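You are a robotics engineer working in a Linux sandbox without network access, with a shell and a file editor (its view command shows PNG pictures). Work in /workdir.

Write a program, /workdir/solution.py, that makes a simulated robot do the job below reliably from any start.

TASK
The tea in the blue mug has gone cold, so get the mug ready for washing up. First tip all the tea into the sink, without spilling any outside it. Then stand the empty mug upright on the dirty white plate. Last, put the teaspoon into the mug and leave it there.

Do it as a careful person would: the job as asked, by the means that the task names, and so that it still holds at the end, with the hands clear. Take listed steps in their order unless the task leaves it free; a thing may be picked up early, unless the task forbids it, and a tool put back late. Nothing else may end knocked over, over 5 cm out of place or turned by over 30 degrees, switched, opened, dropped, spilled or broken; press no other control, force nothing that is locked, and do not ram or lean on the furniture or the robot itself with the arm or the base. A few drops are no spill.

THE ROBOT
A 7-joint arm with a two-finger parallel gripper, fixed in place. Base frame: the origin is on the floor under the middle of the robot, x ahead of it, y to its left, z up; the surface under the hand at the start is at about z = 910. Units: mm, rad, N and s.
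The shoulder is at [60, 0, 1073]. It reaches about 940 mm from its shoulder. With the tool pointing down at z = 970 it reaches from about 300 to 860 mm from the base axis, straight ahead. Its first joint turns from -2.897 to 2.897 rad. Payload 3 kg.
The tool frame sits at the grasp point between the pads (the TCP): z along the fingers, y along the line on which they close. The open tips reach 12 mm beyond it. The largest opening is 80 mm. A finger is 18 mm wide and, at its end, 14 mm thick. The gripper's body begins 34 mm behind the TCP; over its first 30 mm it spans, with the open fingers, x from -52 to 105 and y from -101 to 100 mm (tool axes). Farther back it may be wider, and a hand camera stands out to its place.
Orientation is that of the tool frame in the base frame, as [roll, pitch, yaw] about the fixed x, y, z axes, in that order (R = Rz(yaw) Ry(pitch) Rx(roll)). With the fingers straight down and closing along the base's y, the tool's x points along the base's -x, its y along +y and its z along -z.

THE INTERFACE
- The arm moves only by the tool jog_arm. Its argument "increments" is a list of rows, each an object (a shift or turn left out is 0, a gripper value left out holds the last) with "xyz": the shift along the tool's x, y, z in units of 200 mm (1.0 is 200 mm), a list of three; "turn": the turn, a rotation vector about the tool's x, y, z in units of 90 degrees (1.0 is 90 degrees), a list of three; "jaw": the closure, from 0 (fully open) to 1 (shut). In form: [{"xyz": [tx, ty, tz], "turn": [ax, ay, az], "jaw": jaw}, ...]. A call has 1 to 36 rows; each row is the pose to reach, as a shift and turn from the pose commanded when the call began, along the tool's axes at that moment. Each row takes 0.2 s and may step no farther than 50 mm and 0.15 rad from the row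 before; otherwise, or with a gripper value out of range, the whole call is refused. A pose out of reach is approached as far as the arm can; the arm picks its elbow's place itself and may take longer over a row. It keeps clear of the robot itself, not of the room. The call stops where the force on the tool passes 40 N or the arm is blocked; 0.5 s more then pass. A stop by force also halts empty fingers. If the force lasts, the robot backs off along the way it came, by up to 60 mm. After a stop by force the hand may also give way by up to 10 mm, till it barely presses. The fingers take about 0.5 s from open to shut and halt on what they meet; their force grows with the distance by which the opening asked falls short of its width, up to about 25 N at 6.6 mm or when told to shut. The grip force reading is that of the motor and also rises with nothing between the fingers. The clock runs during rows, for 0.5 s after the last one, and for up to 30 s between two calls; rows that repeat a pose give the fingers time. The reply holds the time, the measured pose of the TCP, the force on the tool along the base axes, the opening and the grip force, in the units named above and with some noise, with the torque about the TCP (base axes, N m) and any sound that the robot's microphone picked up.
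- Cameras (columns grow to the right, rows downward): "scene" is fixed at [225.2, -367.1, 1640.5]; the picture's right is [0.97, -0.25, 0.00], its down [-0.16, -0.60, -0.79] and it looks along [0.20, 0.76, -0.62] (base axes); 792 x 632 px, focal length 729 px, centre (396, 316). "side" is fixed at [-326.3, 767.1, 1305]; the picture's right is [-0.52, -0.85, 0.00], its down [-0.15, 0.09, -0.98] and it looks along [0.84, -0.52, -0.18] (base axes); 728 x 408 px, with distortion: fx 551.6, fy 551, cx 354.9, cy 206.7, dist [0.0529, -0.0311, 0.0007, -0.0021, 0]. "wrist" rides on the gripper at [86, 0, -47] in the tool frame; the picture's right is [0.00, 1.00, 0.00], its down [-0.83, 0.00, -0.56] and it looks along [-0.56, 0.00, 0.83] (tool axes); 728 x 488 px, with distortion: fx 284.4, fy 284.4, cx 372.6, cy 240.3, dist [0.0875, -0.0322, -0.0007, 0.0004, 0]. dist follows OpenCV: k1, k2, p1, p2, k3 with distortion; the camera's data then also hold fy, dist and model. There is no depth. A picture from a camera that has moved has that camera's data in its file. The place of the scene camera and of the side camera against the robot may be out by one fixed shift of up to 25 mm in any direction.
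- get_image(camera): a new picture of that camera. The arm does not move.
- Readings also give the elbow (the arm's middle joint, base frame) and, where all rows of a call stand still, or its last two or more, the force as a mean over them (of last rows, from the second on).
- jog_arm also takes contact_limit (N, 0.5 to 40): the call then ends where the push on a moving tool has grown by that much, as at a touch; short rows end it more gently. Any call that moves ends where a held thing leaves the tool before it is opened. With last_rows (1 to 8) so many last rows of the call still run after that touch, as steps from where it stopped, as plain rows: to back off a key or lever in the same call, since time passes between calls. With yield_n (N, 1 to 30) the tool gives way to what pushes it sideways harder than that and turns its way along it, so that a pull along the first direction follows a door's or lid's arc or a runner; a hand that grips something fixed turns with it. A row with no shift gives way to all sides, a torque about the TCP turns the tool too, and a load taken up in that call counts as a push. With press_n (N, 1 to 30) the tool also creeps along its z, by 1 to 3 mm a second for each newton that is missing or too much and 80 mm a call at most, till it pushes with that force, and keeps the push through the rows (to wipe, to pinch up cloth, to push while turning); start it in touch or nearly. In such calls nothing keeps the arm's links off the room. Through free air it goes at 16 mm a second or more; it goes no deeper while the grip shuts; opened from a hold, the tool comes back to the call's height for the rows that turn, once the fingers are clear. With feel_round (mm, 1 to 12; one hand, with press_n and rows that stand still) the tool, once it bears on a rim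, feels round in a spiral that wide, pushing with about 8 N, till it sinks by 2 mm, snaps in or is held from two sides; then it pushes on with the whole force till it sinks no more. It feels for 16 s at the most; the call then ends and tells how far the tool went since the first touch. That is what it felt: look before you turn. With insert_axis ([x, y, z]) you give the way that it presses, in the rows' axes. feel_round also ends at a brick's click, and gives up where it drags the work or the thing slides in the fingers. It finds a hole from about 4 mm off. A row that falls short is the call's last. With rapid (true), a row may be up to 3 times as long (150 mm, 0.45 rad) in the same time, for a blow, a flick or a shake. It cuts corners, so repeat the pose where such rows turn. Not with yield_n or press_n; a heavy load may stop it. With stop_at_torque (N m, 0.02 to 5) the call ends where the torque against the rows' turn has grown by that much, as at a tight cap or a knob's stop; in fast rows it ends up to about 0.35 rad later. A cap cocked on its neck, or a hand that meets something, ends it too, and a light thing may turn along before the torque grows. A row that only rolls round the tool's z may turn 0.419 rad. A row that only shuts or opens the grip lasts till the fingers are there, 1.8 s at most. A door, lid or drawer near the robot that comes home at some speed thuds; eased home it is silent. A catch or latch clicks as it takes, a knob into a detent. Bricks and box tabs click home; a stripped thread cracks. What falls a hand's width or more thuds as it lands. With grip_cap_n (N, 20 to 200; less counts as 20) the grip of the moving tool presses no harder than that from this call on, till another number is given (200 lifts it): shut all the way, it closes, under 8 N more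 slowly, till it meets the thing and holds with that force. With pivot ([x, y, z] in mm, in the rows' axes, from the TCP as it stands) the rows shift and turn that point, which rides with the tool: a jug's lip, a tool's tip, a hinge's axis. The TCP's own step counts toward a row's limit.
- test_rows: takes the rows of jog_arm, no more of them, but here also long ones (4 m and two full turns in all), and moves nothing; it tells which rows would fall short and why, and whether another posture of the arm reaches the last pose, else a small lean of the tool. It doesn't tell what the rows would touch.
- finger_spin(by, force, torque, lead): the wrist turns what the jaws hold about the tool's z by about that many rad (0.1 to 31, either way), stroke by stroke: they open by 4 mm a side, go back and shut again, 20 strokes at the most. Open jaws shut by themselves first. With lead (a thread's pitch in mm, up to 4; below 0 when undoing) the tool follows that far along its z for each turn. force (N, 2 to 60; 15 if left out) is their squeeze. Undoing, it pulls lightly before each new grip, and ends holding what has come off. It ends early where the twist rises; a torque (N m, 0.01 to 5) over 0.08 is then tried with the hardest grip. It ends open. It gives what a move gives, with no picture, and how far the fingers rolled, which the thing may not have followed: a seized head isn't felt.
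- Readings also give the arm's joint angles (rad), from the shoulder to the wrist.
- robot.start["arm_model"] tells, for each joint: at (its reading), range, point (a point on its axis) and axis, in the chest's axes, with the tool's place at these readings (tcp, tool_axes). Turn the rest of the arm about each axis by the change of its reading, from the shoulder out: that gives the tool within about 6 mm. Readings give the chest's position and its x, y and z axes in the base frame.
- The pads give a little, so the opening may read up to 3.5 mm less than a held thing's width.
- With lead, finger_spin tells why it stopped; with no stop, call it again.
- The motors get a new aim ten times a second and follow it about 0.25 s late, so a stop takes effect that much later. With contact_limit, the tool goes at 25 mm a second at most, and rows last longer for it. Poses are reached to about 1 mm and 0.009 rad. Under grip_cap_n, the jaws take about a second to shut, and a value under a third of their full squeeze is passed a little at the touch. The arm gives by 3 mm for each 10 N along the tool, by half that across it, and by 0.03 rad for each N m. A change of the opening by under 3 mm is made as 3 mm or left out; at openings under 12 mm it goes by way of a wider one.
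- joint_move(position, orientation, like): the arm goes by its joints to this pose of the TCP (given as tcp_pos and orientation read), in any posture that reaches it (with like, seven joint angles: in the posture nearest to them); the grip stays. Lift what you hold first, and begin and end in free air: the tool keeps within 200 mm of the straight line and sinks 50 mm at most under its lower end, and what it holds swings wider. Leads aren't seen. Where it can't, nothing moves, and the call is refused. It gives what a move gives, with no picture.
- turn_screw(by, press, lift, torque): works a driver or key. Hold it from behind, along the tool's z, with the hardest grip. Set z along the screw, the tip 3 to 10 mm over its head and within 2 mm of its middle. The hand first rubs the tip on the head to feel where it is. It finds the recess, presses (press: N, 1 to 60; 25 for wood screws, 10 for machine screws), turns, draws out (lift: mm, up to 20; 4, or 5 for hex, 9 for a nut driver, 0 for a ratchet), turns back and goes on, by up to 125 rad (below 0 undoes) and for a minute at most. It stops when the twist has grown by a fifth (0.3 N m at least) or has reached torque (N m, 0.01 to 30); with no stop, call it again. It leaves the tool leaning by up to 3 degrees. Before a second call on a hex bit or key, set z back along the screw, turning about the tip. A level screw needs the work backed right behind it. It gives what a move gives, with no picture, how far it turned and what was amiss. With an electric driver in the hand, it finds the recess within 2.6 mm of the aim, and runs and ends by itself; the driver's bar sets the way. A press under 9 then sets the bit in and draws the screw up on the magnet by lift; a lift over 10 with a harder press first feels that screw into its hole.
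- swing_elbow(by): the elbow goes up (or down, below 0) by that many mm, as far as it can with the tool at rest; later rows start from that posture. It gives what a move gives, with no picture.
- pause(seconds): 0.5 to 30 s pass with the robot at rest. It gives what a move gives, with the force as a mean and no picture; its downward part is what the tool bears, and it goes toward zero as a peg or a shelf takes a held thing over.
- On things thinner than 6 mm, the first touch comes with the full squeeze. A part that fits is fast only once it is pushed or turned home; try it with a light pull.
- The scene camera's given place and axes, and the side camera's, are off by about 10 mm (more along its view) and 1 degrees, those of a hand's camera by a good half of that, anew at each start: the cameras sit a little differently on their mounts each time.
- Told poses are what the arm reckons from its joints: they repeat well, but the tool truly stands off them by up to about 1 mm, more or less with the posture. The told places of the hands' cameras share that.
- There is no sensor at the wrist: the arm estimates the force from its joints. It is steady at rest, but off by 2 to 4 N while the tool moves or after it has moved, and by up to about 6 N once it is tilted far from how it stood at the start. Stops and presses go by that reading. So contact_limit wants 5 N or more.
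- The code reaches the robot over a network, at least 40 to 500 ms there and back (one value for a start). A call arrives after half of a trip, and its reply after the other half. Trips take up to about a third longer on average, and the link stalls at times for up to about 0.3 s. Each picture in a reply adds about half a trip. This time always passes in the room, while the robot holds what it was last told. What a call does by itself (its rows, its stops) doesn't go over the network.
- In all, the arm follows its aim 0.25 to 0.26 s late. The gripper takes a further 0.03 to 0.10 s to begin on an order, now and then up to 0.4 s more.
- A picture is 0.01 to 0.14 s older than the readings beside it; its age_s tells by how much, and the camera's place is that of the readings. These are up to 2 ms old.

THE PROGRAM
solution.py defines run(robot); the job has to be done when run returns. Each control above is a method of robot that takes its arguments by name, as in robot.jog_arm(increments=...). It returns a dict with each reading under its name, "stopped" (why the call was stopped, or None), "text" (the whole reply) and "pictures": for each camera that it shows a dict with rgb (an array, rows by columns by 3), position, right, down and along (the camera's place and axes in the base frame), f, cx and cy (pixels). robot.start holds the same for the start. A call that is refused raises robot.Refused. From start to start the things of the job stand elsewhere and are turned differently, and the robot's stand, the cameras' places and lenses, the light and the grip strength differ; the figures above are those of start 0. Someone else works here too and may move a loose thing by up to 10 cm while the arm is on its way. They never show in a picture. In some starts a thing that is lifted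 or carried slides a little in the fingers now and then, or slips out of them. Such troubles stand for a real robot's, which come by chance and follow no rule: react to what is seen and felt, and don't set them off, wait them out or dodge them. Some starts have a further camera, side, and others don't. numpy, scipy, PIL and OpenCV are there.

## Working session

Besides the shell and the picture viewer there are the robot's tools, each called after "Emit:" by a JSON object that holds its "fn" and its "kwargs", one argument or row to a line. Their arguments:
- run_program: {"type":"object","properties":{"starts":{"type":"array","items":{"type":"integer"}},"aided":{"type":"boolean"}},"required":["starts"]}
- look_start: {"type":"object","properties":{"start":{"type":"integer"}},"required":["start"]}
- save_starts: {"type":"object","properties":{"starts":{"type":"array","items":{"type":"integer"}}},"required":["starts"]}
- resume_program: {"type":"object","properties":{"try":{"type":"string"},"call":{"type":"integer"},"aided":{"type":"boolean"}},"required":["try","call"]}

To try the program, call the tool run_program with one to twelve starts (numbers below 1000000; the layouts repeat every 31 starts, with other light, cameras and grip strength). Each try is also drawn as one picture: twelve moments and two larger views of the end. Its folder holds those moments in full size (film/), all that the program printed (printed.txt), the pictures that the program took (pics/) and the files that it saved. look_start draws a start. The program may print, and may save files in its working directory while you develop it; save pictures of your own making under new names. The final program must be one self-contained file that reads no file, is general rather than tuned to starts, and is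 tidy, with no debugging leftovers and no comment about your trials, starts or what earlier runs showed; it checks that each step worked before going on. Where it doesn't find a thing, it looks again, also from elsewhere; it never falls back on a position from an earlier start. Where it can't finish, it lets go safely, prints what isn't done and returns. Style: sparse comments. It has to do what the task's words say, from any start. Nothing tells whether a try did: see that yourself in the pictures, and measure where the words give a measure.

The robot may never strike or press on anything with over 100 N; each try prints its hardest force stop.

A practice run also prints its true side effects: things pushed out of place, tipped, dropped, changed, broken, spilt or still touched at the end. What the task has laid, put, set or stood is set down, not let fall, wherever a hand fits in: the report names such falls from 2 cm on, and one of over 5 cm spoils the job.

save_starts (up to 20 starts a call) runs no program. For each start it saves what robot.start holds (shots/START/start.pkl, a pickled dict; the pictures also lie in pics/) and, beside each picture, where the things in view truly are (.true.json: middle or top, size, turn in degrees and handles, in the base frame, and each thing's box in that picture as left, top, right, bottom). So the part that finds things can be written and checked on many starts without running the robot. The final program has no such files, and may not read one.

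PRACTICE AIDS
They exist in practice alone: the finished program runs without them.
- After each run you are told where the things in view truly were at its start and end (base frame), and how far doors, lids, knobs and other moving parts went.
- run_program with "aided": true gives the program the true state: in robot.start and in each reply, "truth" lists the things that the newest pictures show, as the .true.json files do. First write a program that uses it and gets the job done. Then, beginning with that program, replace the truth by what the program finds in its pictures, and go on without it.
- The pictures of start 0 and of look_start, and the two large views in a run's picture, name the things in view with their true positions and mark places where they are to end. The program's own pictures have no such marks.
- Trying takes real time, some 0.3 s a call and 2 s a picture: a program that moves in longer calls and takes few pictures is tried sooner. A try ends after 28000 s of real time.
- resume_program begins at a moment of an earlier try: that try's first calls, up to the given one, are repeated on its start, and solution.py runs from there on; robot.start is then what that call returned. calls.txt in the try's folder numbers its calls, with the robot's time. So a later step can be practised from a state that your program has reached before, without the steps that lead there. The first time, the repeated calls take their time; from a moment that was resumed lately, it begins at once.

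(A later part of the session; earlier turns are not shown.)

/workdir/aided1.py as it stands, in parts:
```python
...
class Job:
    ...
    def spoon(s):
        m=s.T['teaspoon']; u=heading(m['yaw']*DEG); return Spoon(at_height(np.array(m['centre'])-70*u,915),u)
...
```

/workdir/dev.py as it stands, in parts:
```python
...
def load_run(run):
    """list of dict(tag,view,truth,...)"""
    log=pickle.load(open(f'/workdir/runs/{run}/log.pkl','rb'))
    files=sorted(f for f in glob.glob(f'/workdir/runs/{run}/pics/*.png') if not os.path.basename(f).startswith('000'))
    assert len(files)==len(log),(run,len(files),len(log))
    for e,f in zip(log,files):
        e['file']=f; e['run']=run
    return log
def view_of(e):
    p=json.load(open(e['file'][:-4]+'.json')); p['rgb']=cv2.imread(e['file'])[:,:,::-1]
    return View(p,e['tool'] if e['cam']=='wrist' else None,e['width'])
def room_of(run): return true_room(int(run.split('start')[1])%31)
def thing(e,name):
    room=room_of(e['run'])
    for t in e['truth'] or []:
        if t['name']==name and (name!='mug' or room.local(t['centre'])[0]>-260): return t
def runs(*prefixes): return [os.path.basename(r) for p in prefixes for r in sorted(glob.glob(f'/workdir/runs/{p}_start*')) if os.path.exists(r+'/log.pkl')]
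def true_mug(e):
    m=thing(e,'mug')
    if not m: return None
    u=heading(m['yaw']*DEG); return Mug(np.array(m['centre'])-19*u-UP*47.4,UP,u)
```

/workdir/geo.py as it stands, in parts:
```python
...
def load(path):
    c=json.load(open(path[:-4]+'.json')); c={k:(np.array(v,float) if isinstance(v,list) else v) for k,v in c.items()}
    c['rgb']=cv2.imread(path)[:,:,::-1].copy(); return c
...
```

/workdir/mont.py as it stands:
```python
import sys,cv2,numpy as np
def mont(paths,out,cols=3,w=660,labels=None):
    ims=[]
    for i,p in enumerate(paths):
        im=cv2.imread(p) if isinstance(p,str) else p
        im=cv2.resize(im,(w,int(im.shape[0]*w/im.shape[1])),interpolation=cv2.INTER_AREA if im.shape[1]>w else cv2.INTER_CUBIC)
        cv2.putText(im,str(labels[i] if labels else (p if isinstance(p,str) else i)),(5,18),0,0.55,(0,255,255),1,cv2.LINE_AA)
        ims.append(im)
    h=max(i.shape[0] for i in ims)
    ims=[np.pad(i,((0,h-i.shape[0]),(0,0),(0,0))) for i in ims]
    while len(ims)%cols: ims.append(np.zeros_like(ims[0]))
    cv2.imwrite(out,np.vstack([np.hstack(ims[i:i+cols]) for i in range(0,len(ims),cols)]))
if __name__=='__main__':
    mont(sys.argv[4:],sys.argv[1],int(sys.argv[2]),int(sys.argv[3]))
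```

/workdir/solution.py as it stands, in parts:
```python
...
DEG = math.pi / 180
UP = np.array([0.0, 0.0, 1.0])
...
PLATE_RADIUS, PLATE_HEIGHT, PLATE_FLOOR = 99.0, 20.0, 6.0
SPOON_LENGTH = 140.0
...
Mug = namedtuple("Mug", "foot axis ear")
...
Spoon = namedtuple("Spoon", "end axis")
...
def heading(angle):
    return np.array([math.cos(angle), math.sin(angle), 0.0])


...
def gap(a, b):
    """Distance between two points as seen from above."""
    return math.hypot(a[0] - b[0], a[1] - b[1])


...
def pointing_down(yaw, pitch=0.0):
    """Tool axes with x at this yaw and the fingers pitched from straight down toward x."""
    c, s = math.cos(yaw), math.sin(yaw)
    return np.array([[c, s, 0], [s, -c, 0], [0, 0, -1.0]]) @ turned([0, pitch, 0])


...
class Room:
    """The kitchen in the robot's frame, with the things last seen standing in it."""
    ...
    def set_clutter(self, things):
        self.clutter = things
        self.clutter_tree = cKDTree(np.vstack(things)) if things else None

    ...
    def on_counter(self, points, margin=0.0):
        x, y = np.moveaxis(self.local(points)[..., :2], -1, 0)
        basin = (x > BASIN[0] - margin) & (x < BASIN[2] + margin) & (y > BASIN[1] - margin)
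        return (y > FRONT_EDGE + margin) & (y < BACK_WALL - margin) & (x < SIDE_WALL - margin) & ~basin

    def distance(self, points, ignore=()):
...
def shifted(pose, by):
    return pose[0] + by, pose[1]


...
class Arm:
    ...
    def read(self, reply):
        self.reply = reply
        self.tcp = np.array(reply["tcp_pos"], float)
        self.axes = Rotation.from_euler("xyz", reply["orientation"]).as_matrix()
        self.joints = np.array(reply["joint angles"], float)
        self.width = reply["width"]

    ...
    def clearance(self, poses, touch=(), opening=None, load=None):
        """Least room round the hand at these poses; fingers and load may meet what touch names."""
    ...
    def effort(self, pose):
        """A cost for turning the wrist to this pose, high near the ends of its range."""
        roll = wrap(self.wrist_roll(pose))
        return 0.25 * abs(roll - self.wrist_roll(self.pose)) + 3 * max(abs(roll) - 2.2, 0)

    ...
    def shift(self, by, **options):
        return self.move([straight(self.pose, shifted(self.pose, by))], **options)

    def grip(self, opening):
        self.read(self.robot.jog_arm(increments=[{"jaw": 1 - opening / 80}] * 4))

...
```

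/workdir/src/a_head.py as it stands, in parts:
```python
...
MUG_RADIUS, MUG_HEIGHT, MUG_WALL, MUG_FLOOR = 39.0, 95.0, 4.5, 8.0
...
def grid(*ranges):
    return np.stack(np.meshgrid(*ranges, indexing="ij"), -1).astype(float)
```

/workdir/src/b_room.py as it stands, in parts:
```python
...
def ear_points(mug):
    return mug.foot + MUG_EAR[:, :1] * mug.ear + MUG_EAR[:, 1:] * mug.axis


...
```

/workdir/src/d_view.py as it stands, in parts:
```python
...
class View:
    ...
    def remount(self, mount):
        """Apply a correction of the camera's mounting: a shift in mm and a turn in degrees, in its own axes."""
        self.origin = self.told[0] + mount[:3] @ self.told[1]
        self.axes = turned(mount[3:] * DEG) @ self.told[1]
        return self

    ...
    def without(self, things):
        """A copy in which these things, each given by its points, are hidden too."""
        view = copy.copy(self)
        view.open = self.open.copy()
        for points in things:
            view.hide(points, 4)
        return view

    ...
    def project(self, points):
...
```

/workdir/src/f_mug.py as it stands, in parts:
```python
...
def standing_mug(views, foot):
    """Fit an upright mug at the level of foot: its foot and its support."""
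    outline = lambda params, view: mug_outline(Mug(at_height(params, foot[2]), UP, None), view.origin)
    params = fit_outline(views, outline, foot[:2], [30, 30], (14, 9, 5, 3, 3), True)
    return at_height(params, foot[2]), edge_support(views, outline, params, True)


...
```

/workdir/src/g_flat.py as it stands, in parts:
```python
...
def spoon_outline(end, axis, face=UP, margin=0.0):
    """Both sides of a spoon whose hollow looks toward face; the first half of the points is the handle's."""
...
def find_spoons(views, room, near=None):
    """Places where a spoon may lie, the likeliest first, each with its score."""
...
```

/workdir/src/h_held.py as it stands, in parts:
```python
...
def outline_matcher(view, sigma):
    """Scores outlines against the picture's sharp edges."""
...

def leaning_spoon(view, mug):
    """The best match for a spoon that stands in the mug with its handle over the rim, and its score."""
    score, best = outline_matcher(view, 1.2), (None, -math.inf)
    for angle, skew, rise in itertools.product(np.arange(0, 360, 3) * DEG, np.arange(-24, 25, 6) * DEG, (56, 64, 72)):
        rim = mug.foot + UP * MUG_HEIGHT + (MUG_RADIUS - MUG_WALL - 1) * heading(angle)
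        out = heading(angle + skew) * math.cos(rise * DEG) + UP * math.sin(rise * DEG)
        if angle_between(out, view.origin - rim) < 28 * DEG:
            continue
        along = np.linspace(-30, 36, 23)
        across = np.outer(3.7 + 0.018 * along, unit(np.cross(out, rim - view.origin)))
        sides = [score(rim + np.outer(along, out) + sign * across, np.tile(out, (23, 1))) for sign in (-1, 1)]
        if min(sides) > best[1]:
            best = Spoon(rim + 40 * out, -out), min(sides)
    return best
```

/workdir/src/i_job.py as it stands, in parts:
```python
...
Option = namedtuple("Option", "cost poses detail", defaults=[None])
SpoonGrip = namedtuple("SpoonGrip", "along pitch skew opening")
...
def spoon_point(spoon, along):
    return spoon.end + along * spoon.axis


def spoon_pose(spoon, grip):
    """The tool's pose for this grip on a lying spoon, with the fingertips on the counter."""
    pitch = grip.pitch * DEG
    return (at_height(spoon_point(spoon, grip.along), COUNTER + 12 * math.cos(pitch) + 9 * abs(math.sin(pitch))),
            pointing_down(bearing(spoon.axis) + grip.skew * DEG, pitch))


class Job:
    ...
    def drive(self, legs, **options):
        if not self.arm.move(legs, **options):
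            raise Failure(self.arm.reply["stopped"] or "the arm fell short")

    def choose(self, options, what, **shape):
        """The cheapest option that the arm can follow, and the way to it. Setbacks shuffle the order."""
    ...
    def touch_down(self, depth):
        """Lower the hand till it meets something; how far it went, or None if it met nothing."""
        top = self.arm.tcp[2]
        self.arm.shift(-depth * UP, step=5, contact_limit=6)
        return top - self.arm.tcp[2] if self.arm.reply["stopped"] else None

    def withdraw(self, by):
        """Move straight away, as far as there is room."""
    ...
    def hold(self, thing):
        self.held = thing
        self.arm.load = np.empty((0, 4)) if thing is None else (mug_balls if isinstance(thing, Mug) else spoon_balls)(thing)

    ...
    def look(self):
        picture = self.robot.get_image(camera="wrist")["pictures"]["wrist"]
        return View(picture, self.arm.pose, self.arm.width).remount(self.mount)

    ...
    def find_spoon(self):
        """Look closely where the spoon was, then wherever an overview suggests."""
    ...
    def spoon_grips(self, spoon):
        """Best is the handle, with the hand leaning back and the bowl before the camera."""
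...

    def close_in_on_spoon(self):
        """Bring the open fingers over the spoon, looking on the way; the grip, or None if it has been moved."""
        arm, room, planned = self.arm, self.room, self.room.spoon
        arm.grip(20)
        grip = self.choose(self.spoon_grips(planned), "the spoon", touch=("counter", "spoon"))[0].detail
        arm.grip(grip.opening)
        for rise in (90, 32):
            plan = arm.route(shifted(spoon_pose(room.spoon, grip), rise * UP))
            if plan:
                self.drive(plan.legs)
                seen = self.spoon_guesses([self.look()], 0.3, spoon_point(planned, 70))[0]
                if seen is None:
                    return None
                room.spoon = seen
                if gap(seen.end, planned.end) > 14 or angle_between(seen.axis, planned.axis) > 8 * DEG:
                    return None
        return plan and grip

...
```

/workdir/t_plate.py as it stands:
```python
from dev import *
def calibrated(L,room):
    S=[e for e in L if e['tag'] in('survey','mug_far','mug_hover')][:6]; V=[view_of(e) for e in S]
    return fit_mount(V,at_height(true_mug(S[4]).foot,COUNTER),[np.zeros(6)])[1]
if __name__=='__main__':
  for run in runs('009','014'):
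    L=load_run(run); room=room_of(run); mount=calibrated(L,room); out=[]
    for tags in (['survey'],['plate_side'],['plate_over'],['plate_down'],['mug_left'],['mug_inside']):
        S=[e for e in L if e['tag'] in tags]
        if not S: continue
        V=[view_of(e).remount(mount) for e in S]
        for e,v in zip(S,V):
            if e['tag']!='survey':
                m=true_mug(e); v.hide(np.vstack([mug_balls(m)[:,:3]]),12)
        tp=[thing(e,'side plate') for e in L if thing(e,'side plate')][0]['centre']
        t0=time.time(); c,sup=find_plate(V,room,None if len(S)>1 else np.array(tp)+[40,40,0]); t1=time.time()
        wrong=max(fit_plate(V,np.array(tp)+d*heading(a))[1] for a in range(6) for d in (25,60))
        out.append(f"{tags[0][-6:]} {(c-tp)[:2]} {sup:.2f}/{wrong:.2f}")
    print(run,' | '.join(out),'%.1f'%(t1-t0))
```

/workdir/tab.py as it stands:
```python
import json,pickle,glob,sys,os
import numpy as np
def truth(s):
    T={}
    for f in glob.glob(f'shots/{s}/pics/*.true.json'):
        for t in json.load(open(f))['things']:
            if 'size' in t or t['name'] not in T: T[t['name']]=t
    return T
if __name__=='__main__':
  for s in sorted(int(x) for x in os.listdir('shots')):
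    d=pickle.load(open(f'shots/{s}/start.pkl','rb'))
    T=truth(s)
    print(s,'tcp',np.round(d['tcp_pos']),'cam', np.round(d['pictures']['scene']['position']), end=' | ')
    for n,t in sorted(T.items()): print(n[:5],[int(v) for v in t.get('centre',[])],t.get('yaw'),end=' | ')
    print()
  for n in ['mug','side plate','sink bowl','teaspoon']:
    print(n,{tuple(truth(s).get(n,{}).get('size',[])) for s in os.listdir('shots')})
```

```bash
cd /workdir && cat > resume.py <<'E'
"""resume.py RUN PICTURE_NO [extra.py]: builds a solution.py that restores the Job's state at that picture."""
import sys,pickle,base64,glob,re,os
run=glob.glob(f'runs/{sys.argv[1].split("_")[0]}_start{sys.argv[1].split("_")[1]}')[0]; k=int(sys.argv[2])
log=pickle.load(open(run+'/log.pkl','rb')); e=log[k-1]
start=int(run.split('start')[1])
if os.path.exists(run+'/model.pkl'): model=pickle.load(open(run+'/model.pkl','rb'))
else:
    d=pickle.load(open(f'shots/{start}/start.pkl','rb')); model={'arm_model':d['arm_model'],'chest position':d['chest position']}
state=dict(model=model,e={a:b for a,b in e.items() if a!='truth'},clutter=pickle.load(open(run+'/clutter.pkl','rb')))
calls=[l.split() for l in open(run+'/calls.txt') if 'get_image' in l]
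print('resume call',calls[-len(log):][k-1], e['tag'])
src=''.join(open(f).read() for f in sorted(glob.glob('src/*.py')))+open('debug.py').read()
src+=f'''
import base64
STATE=pickle.loads(base64.b64decode({base64.b64encode(pickle.dumps(state))!r}))
_Chain=Chain
def Chain(start): return _Chain(STATE['model'])
_init=Job.__init__
def init(self,robot):
    _init(self,robot); e=STATE['e']; o,yaw,mug,plate,spoon=e['room']
    room=self.arm.room=Room(o[0],o[1],yaw); room.mug=mug and Mug(*mug); room.plate=plate; room.spoon=spoon and Spoon(*spoon); room.set_clutter(STATE['clutter'])
    self.mount=e['mount']; self.along=e['along']; self.surveyed=True
    kind=lambda t: t and (Mug if len(t)==3 else Spoon)(*t)
    self.gripped=kind(e['gripped']); self.hold(kind(e['held'])); self.first_seen=self.gripped
    self.emptied=self.on_plate=bool(room.mug) and gap(room.mug.foot,plate)<30
    globals().get('prepare',lambda j:0)(self)
Job.__init__=init
'''
if len(sys.argv)>3: src+=open(sys.argv[3]).read()
open('solution.py','w').write(src)
E
cat >> debug.py <<'E'
_job_init = Job.__init__
def job_init(self, robot):
    if 'arm_model' in robot.start:
        pickle.dump({k: robot.start[k] for k in ('arm_model', 'chest position')}, open('model.pkl', 'wb'))
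    elif 'STATE' in globals():
        pickle.dump(STATE['model'], open('model.pkl', 'wb'))
    _job_init(self, robot)
Job.__init__ = job_init
E
python - <<'E'
p='/workdir/src/i_job.py'; s=open(p).read()
s=s.replace('''    def close_in_on_spoon(self):''','''    def spoon_drags(self, spoon):
        """Ways to draw the spoon to where it can be gripped, with the shut fingertips pressed on it."""
        arm, room, ways, options = self.arm, self.room, [], []
        line = spoon_point(spoon, np.linspace(0, SPOON_LENGTH, 8)[:, None]) + 8 * UP
        loose = ("counter", "spoon", "plate")
        for way, length in itertools.product(np.arange(0, 360, 20) * DEG, (60, 90, 120)):
            by = length * heading(way)
            swept = room.distance(np.vstack([line + share * by for share in (0.25, 0.5, 0.75)]), loose).min()
            if swept > min(room.distance(line, loose).min(), 12) - 2 and room.on_counter(line + by, 45).all():
                grips = [spoon_pose(Spoon(spoon.end + by, spoon.axis), SpoonGrip(42, pitch, 0, 32)) for pitch in (40, 20)]
                free = min(max(arm.clearance([pose], ("counter", "spoon"), 32) for pose in grips), 12)
                free = min(free, room.distance(line + by, ("counter", "spoon")).min() - 20)
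                ways.append((length / 60 - free / 6, by))
        for along, pitch, yaw in itertools.product((117, 75, 30), (0, 20, 35, 50), np.arange(0, 360, 20) * DEG):
            axes = pointing_down(yaw, pitch * DEG)
            pose = spoon_point(spoon, along) + 10 * UP - axes @ [-9 * bool(pitch), 0, 12], axes
            on_plate = gap(spoon_point(spoon, along), room.plate) < PLATE_RADIUS
            room_left = arm.clearance([pose, shifted(pose, 35 * UP)], loose if on_plate else loose[:2])
            for cost, by in sorted(ways, key=lambda way: way[0])[:4] if room_left > 0 else []:
                cost += arm.effort(pose) + max(14 - room_left, 0) / 3 + 1.5 * (along < 100) + pitch / 50
                options.append(Option(cost, [shifted(pose, 35 * UP), pose, shifted(pose, by)]))
        return options

    def draw_out_spoon(self):
        arm, room = self.arm, self.room
        arm.grip(0)
        option, plan = self.choose(self.spoon_drags(room.spoon), "the spoon", touch=("counter", "spoon", "plate"))
        self.drive(plan.legs)
        if self.touch_down(46) is not None:
            by = option.poses[2][0] - option.poses[1][0]
            arm.shift(by, step=6, press_n=6)
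            room.spoon = room.spoon._replace(end=room.spoon.end + by)
        self.withdraw(60 * UP)

    def close_in_on_spoon(self):''')
open(p,'w').write(s)
E
cat > ex_drag.py <<'E'
def run(robot):
    job=Job(robot); arm=job.arm
    job.find_spoon(); print(job.room.spoon)
    _m=Arm.move
    def mv(self,legs,**k):
        r=_m(self,legs,**k); print(k,self.reply['text'][:330]); return r
    Arm.move=mv
    job.draw_out_spoon(); job.look(); print(job.room.spoon)
    job.find_spoon(); print(job.room.spoon)
    print(min(job.spoon_grips(job.room.spoon),key=lambda o:o.cost,default=None))
E
python resume.py 017_12 30 ex_drag.py
```

```text
resume call ['69', '163.4', 's', 'get_image'] look_down_on<find_spoon
```

Emit:
{"fn": "resume_program", "kwargs": {
  "try": "017_start12",
  "call": 69,
  "aided": true
}}

```text
start 12: the program ran to its end; ended at 222 s after 20 calls; force stops 0; side effects: none; picture: runs/018_start12/film.png
truly, at the start (base frame, mm): mug middle [293.0, 297.0, 957.0], turned 132.0 degrees; sink bowl middle [186.0, 708.0, 752.0], turned -45.0 degrees; side plate middle [566.0, 247.0, 920.0], turned -148.0 degrees; teaspoon middle [472.0, 596.0, 917.0], turned -140.0 degrees; lid middle [761.0, 139.0, 1111.0], turned -40.0 degrees; steel milk jug middle [592.0, -2.0, 965.0], turned -145.0 degrees; long life milk carton middle [761.0, 139.0, 1011.0], turned -40.0 degrees
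truly, at the end (base frame, mm): mug middle [558.0, 262.0, 964.0], turned 111.0 degrees; sink bowl middle [186.0, 708.0, 752.0], turned -45.0 degrees; side plate middle [566.0, 247.0, 920.0], turned -148.0 degrees; teaspoon middle [417.0, 497.0, 917.0], turned -141.0 degrees; soap pump middle [524.0, 630.0, 1037.0], slid to -0.0 (shut 0.0, open 13.0); dish brush middle [601.0, 460.0, 930.0], turned 135.0 degrees; washing-up liquid middle [669.0, 542.0, 1022.0], turned -35.0 degrees; tap lever middle [394.0, 831.0, 982.0], turned to 0.0 degrees (shut 0.0, open 40.0); tap spout middle [296.0, 818.0, 1182.0], turned to 0.0 degrees (shut 0.0, open 60.0); lid middle [761.0, 393.0, 1017.0], turned -45.0 degrees; tea tin middle [761.0, 393.0, 966.0], turned -45.0 degrees
truly, parts that move: tap spout turns from 0 (shut) to 60 (open) degrees: 0 at the start, 0 to 0 on the way, 0 at the end; soap pump slides from 0 (shut) to 13 (open) mm: -0 at the start, -0 to -0 on the way, -0 at the end; tap lever turns from 0 (shut) to 40 (open) degrees: 0 at the start, 0 to 0 on the way, 0 at the end
Spoon(end=array([525.9, 639. , 910. ]), axis=array([-0.8, -0.6,  0. ]))
{} clock: 208.3
tcp_pos: [435.2, 566.2, 969.4]
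orientation: [-3.14, -0.609, 0.351]
force: [-0.6, -1.5, 1.4]
wrist_torque: [0.16, -0.07, 0.24]
width: 0.0
gripper_force: 20.4
joint angles: [0.414, 0.454, 0.656, 1.943, -1.21, 0.641, -1.592]
elbow: [220.0, 124.8, 1328.8]
joints allow a turn about the tool's z of: [3.665, -2.094]
chest 
{'step': 5, 'contact_limit': 6} clock: 211.3
tcp_pos: [435.6, 566.0, 934.7]
orientation: [-3.14, -0.611, 0.351]
force: [-3.7, -2.8, 2.2]
wrist_torque: [0.03, -0.31, 0.44]
width: 0.0
gripper_force: 20.4
joint angles: [0.45, 0.513, 0.611, 1.934, -1.302, 0.62, -1.511]
elbow: [231.9, 135.9, 1315.2]
joints allow a turn about the tool's z of: [3.665, -2.094]
chest p
{'step': 6, 'press_n': 6} clock: 218.4
tcp_pos: [380.4, 464.7, 932.0]
orientation: [-3.136, -0.616, 0.349]
force: [2.0, 1.0, 10.2]
wrist_torque: [0.18, 0.04, 0.26]
width: 0.0
gripper_force: 20.3
joint angles: [0.358, 0.206, 0.604, 2.33, -1.379, 0.436, -1.335]
elbow: [166.0, 90.2, 1369.1]
joints allow a turn about the tool's z of: [3.316, -2.269]
chest po
{'step': 18} clock: 220.2
tcp_pos: [380.3, 463.5, 987.9]
orientation: [-3.14, -0.611, 0.353]
force: [-1.1, -1.1, -0.8]
wrist_torque: [0.06, -0.34, 0.18]
width: 0.0
gripper_force: 20.3
joint angles: [0.319, 0.049, 0.648, 2.368, -1.068, 0.415, -1.604]
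elbow: [120.9, 72.9, 1385.0]
joints allow a turn about the tool's z of: [3.665, -1.92]
chest 
Spoon(end=array([465.9, 535. , 910. ]), axis=array([-0.8, -0.6,  0. ]))
{} clock: 222.0
tcp_pos: [377.8, 472.4, 1071.7]
orientation: [-3.138, -0.433, 0.52]
force: [1.0, -2.1, 2.1]
wrist_torque: [0.2, 0.14, 0.25]
width: 0.0
gripper_force: 20.5
joint angles: [0.377, -0.108, 0.62, 2.3, -0.251, 0.555, -2.468]
elbow: [72.9, 56.9, 1393.9]
joints allow a turn about the tool's z of: [5.061, -1.222]
chest posit
Spoon(end=array([473.1, 545.8, 910. ]), axis=array([-0.7, -0.7,  0. ]))
Option(cost=np.float64(3.6673629261292087), poses=[(array([434.6, 511. , 955.4]), array([[-0.7, -0.7, -0.1],
       [-0.7,  0.7, -0.1],
       [ 0.2,  0. , -1. ]])), (array([434.6, 511. , 923.4]), array([[-0.7, -0.7, -0.1],
       [-0.7,  0.7, -0.1],
       [ 0.2,  0. , -1. ]]))], detail=SpoonGrip(along=52, pitch=10, skew=0, opening=32))
```

```bash
cd /workdir && sed -i 's/print(k,self.reply\[.text.\]\[:330\])/print(k,self.tcp,self.reply["force"],self.reply["stopped"])/' ex_drag.py && python resume.py 017_4 32 ex_drag.py
```

```text
resume call ['78', '163.3', 's', 'get_image'] look_down_on<find_spoon
```

Emit:
{"fn": "resume_program", "kwargs": {
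  "try": "017_start4",
  "call": 78,
  "aided": true
}}

```text
start 4: the program ran to its end; ended at 183 s after 10 calls; force stops 1, the hardest at 40 N; side effects: none; picture: runs/019_start4/film.png
truly, at the start (base frame, mm): mug middle [408.0, 377.0, 957.0], turned 45.0 degrees; sink bowl middle [257.0, 637.0, 752.0], turned -45.0 degrees; side plate middle [477.0, 146.0, 920.0], turned 85.0 degrees; teaspoon middle [651.0, 228.0, 917.0], turned -35.0 degrees; steel milk jug middle [720.0, -15.0, 965.0], turned -145.0 degrees; lid middle [832.0, 68.0, 1111.0], turned -40.0 degrees
truly, at the end (base frame, mm): mug middle [470.0, 163.0, 964.0], turned 110.0 degrees; sink bowl middle [257.0, 637.0, 752.0], turned -45.0 degrees; side plate middle [477.0, 146.0, 920.0], turned 85.0 degrees; teaspoon middle [615.0, 242.0, 918.0], turned -60.0 degrees; dish brush middle [672.0, 389.0, 930.0], turned 135.0 degrees; lid middle [832.0, 322.0, 1017.0], turned -45.0 degrees; steel milk jug middle [720.0, -15.0, 965.0], turned -145.0 degrees; lid middle [832.0, 68.0, 1111.0], turned -40.0 degrees; tea tin middle [832.0, 322.0, 966.0], turned -45.0 degrees; long life milk carton middle [832.0, 68.0, 1011.0], turned -40.0 degrees; washing-up liquid middle [740.0, 471.0, 1022.0], turned -35.0 degrees; soap pump middle [594.0, 559.0, 1037.0], slid to -0.0 (shut 0.0, open 13.0)
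truly, parts that move: tap spout turns from 0 (shut) to 60 (open) degrees: 0 at the start, 0 to 0 on the way, 0 at the end; soap pump slides from 0 (shut) to 13 (open) mm: -0 at the start, -0 to -0 on the way, -0 at the end; tap lever turns from 0 (shut) to 40 (open) degrees: 0 at the start, 0 to 0 on the way, 0 at the end
Spoon(end=array([501.4, 264.4, 910. ]), axis=array([ 0.7, -0.7,  0. ]))
{} [585.1 181.4 967. ] [0.7, -0.4, -0.4] None
{'step': 5, 'contact_limit': 6} [584.7 181.2 934.8] [0.1, 0.7, 1.4] stopped in row 11: the force on the tool passed its limit at 40 N (the readings are from after the stop); the commanded pose is now the measured one
{'step': 6, 'press_n': 6} [640.9 202.5 935. ] [-3.9, -0.1, 7.4] None
{'step': 18} [641.6 201.6 990.8] [-0.3, 0.3, -0.9] None
Spoon(end=array([557.7, 284.9, 910. ]), axis=array([ 0.7, -0.7,  0. ]))
{} [ 574.2  216.2 1071.9] [0.6, -1.3, -1.1] None
Spoon(end=array([581.4, 304.5, 910. ]), axis=array([ 0.5, -0.9,  0. ]))
Option(cost=np.float64(1.0070159690803249), poses=[(array([602.5, 268.2, 956.7]), array([[ 0.5, -0.9,  0.2],
       [-0.8, -0.5, -0.4],
       [ 0.4,  0. , -0.9]])), (array([602.5, 268.2, 924.7]), array([[ 0.5, -0.9,  0.2],
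       [-0.8, -0.5, -0.4],
       [ 0.4,  0. , -0.9]]))], detail=SpoonGrip(along=42, pitch=25, skew=0, opening=32))
```

```bash
cd /workdir && python - <<'E'
from mont import *; import glob
f=sorted(glob.glob('runs/019_start4/film/*'))
print(f)
mont(sorted(glob.glob('runs/019_start4/pics/*wrist.png'))[-3:]+f[4:7],'v/pic.png',3,640)
E
```

```text
['runs/019_start4/film/00_0s.png', 'runs/019_start4/film/01_18s.png', 'runs/019_start4/film/02_32s.png', 'runs/019_start4/film/03_62s.png', 'runs/019_start4/film/04_72s.png', 'runs/019_start4/film/05_90s.png', 'runs/019_start4/film/06_102s.png', 'runs/019_start4/film/07_119s.png', 'runs/019_start4/film/08_135s.png', 'runs/019_start4/film/09_151s.png', 'runs/019_start4/film/10_172s.png', 'runs/019_start4/film/11_183s.png']
```

View /workdir/v/pic.png

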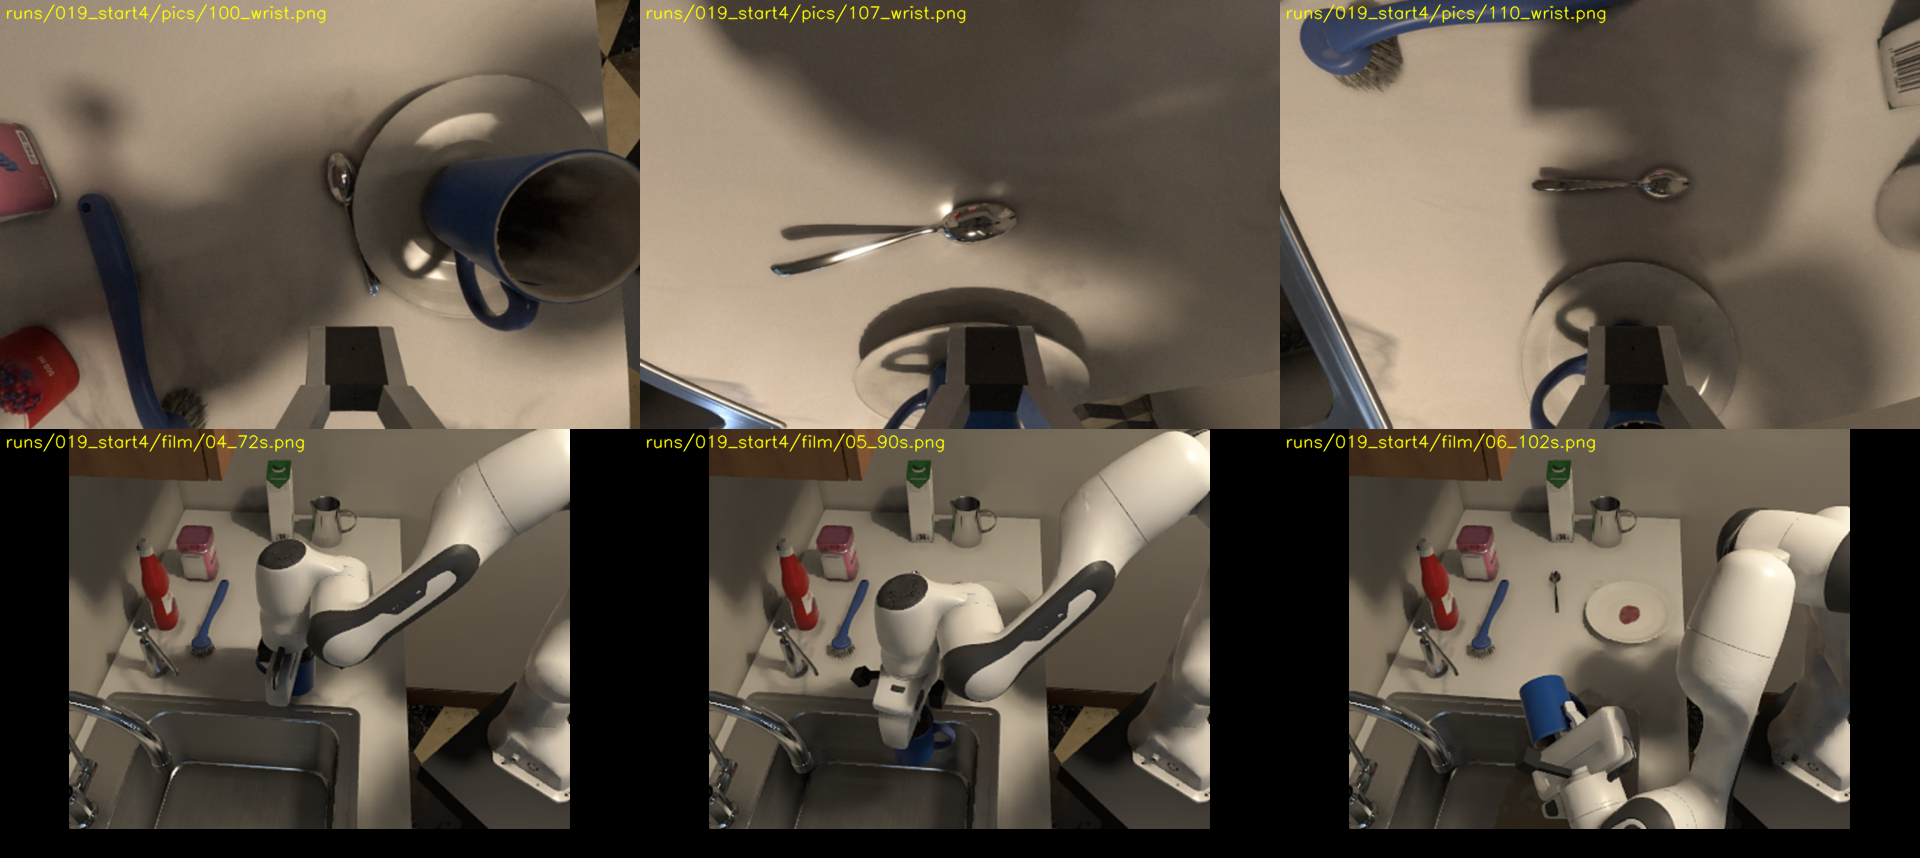

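```bash
cd /workdir && python - <<'E'
from dev import *
for r in runs('014','015','016','017'):
    L=load_run(r); print(r,[(i+1,e['tag']) for i,e in enumerate(L) if any(k in e['tag'] for k in('inspect','inside','final','put_in','spoon_top','spoon_over','done','end'))][:9], L[-1]['tag'], [e['tag'] for e in L[-6:]] if r.endswith('t7') or r.endswith('26') else '')
E
cat t_hs2.py | head -30
```

```text
014_start10 [(21, 'mug_inside'), (32, 'final')] final 
014_start11 [(22, 'mug_inside')] ins_back 
014_start12 [(23, 'mug_inside')] mug_inside 
014_start14 [(22, 'mug_inside'), (33, 'final')] final 
014_start15 [(22, 'mug_inside'), (33, 'final')] final 
014_start7 [(22, 'mug_inside'), (33, 'final')] final ['ins_back', 'ins_top', 'ins_low', 'ins_open', 'ins_away', 'final']
014_start8 [(23, 'mug_inside')] mug_inside 
014_start9 [(22, 'mug_inside')] ins_away 
015_start12 [] stereo 
015_start18 [] stereo 
015_start26 [] stereo ['survey', 'stereo', 'stereo', 'survey', 'stereo', 'stereo']
015_start28 [] stereo 
015_start6 [] stereo 
016_start16 [(35, 'look_down_on<inspect'), (40, 'put_in_spoon<g'), (41, 'put_in_spoon<g'), (42, 'look_down_on<inspect')] look_down_on<inspect 
017_start12 [(26, 'look_down_on<inspect'), (31, 'look_down_on<inspect'), (33, 'look_down_on<inspect'), (35, 'look_down_on<inspect'), (37, 'look_down_on<inspect'), (39, 'look_down_on<inspect'), (41, 'look_down_on<inspect'), (43, 'look_down_on<inspect'), (45, 'look_down_on<inspect')] look_down_on<find_spoon 
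017_start4 [(26, 'look_down_on<inspect'), (31, 'look_down_on<inspect'), (33, 'look_down_on<inspect'), (35, 'look_down_on<inspect'), (37, 'look_down_on<inspect'), (39, 'look_down_on<inspect'), (41, 'look_down_on<inspect'), (43, 'look_down_on<inspect'), (45, 'look_down_on<inspect')] look_down_on<find_spoon 
017_start6 [(28, 'look_down_on<inspect'), (33, 'put_in_spoon<g')] put_in_spoon<g 
017_start9 [(27, 'look_down_on<inspect'), (35, 'put_in_spoon<g'), (36, 'put_in_spoon<g'), (37, 'put_in_spoon<g'), (38, 'look_down_on<inspect'), (39, 'look_down_on<inspect'), (45, 'look_down_on<inspect'), (47, 'look_down_on<inspect'), (49, 'look_down_on<inspect')] overview<g 
from dev import *
from t_plate import calibrated
ims=[];lb=[]
for run in runs('009','014'):
    L=load_run(run); room=room_of(run); mount=calibrated(L,room)
    for i,e in enumerate(L):
        if e['tag'] in('spoon_lift','ins_back') and e['width']>4 and e['width']<12:
            t=thing(e,'teaspoon'); 
            v=view_of(e).remount(mount); im=cv2.resize(np.clip(v.rgb[:,:,::-1]*1.5,0,255).astype(np.uint8),None,fx=2,fy=2,interpolation=cv2.INTER_CUBIC)
            if e['tag']=='spoon_lift':
                u=heading(t['yaw']*DEG); sp=Spoon(at_height(np.array(t['centre'])-70*u,t['foot_top_z'][0]),u); g=in_tool(sp,e['tool']); f=e['tool'][1].T@UP
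            sp=in_room(g,e['tool'])
            for p in v.project(spoon_outline(sp.end,sp.axis,e['tool'][1]@f)[0]): cv2.circle(im,tuple(np.round(p*2+0.5).astype(int)),2,(0,255,0),-1)
            ims.append(im[:700,545:945]); lb.append(run[4:]+e['tag'])
mont(ims,'v/a1.png',6,300,lb)
```

```bash
cd /workdir && python - <<'E'
p='src/h_held.py'; s=open(p).read()
i=s.index('def leaning_spoon')
s=s[:i]+'''def leaning_spoon(view, mug):
    """The best match for a spoon that stands in the mug with its handle over the rim, flat or on edge, and its score."""
    angle, skew, rise, half = grid(np.arange(0, 360, 2) * DEG, np.arange(-30, 31, 5) * DEG, np.radians([56, 64, 72]),
                                   [1.1, 2.4, 3.7]).reshape(-1, 4).T
    level = lambda angles: np.c_[np.cos(angles), np.sin(angles), 0 * angles]
    rim = mug.foot + UP * MUG_HEIGHT + (MUG_RADIUS - MUG_WALL - 1) * level(angle)
    out = level(angle + skew) * np.cos(rise)[:, None] + np.outer(np.sin(rise), UP)
    across = np.cross(out, rim - view.origin)
    size = np.linalg.norm(across, axis=1)
    line = rim[:, None] + np.linspace(-30, 30, 21)[:, None] * out[:, None]
    score = outline_matcher(view, 1.2)
    scores = np.minimum(*(score(line + sign * (across * (half / size)[:, None])[:, None], out[:, None]) for sign in (-1, 1)))
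    scores *= size / np.linalg.norm(rim - view.origin, axis=1) > math.sin(28 * DEG)
    best = scores.argmax()
    return Spoon(rim[best] + 40 * out[best], -out[best]), scores[best]
'''
open(p,'w').write(s)
E
cat > t_lean.py <<'E'
from dev import *
from t_plate import calibrated
for r in runs('009','014','016','017','02?','03?'):
    L=load_run(r); out=[]; mount=None
    for i,e in enumerate(L):
        if e['tag'] in('mug_inside','final') or e['tag'].endswith('<inspect') and len(out)<4:
            if 'mount' not in e and mount is None: mount=calibrated(L,room_of(r))
            v=view_of(e).remount(e.get('mount',mount)); m=true_mug(e)
            if m is None: continue
            foot,_=standing_mug([v],m.foot); t=thing(e,'teaspoon'); t0=time.time()
            out.append(f"{'IN' if t and t['centre'][2]>960 else '--'} {leaning_spoon(v,m._replace(foot=foot))[1]:.2f}")
    print(r,out,'%.1f'%(time.time()-t0))
E
python t_lean.py
```

```text
009_start2 ['-- 0.11', 'IN 0.58'] 0.3
009_start4 [] 0.3
009_start5 ['-- -0.00', '-- 0.15'] 0.3
009_start6 ['-- 0.02'] 0.3
014_start10 ['-- 0.01', 'IN 0.60'] 0.3
014_start11 ['-- 0.06'] 0.2
014_start12 ['-- 0.06'] 0.3
014_start14 ['-- 0.08', 'IN 0.51'] 0.3
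014_start15 ['-- 0.01', 'IN 0.66'] 0.3
014_start7 ['-- 0.09', 'IN 0.65'] 0.3
014_start8 ['-- 0.05'] 0.3
014_start9 ['-- 0.14'] 0.3
016_start16 ['-- 0.07', 'IN 0.41'] 0.3
017_start12 ['-- 0.05', '-- 0.16', '-- 0.19', '-- 0.09'] 0.3
017_start4 ['-- 0.17', '-- 0.16', '-- 0.18', '-- 0.18'] 0.3
017_start6 ['-- 0.13'] 0.3
017_start9 ['-- 0.01', 'IN 0.49', 'IN 0.50', 'IN 0.67'] 0.3
```

```bash
cd /workdir && cat > t_fs.py <<'E'
from dev import *
def state(e,run):
    o,yaw,mug,plate,spoon=e['room']; room=Room(o[0],o[1],yaw); room.mug=mug and Mug(*mug); room.plate=plate; room.spoon=spoon and Spoon(*spoon)
    room.set_clutter(pickle.load(open(f'runs/{run}/clutter.pkl','rb'))); return room
def hulls(mug):
    ring = np.array([mug.ear * math.cos(a) + np.cross(mug.axis, mug.ear) * math.sin(a) for a in np.arange(16) * math.pi / 8])
    return [np.vstack([mug.foot + (MUG_RADIUS + 2) * ring + level * mug.axis for level in np.linspace(0, MUG_HEIGHT, 5)]), (ear_points(mug)[:, None] + 9 * ring).reshape(-1, 3)]
def clean(e,room):
    return view_of(e).remount(e['mount']).without([t for t in room.clutter if t[:,2].max()>975]+hulls(room.mug))
if __name__=='__main__':
  ims=[];lab=[]
  for a in sys.argv[1:]:
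    run,i=a.split(':'); run=glob.glob(f'runs/{run.split("_")[0]}_start{run.split("_")[1]}')[0][5:]; L=load_run(run)
    for k in i.split(','):
        e=L[int(k)-1]; room=state(e,run); v=clean(e,room)
        near=v.origin+v.axes[2]*(v.origin[2]-910)/-v.axes[2][2]
        F=find_spoons([v],room,near)
        im=np.ascontiguousarray((255*(v.rgb/255)**0.7*(0.6+0.4*v.open[...,None])).astype(np.uint8)[:,:,::-1])
        for (s,c),col in zip(F,((0,255,0),(0,0,255),(255,0,0))):
            for q in v.project(spoon_outline(*s,margin=3)[0]): cv2.circle(im,tuple(int(round(x)) for x in q),1,col,-1)
        ims.append(im); lab.append(f'{run}:{k} '+' '.join(f'{c:.2f}' for s,c in F))
  mont(ims,'v/pic.png',3 if len(ims)>4 else 2,640 if len(ims)>4 else 728,lab)
E
python t_fs.py 017_9:28,44,31 017_4:27,32 017_12:30
```

```text
(no output)
```

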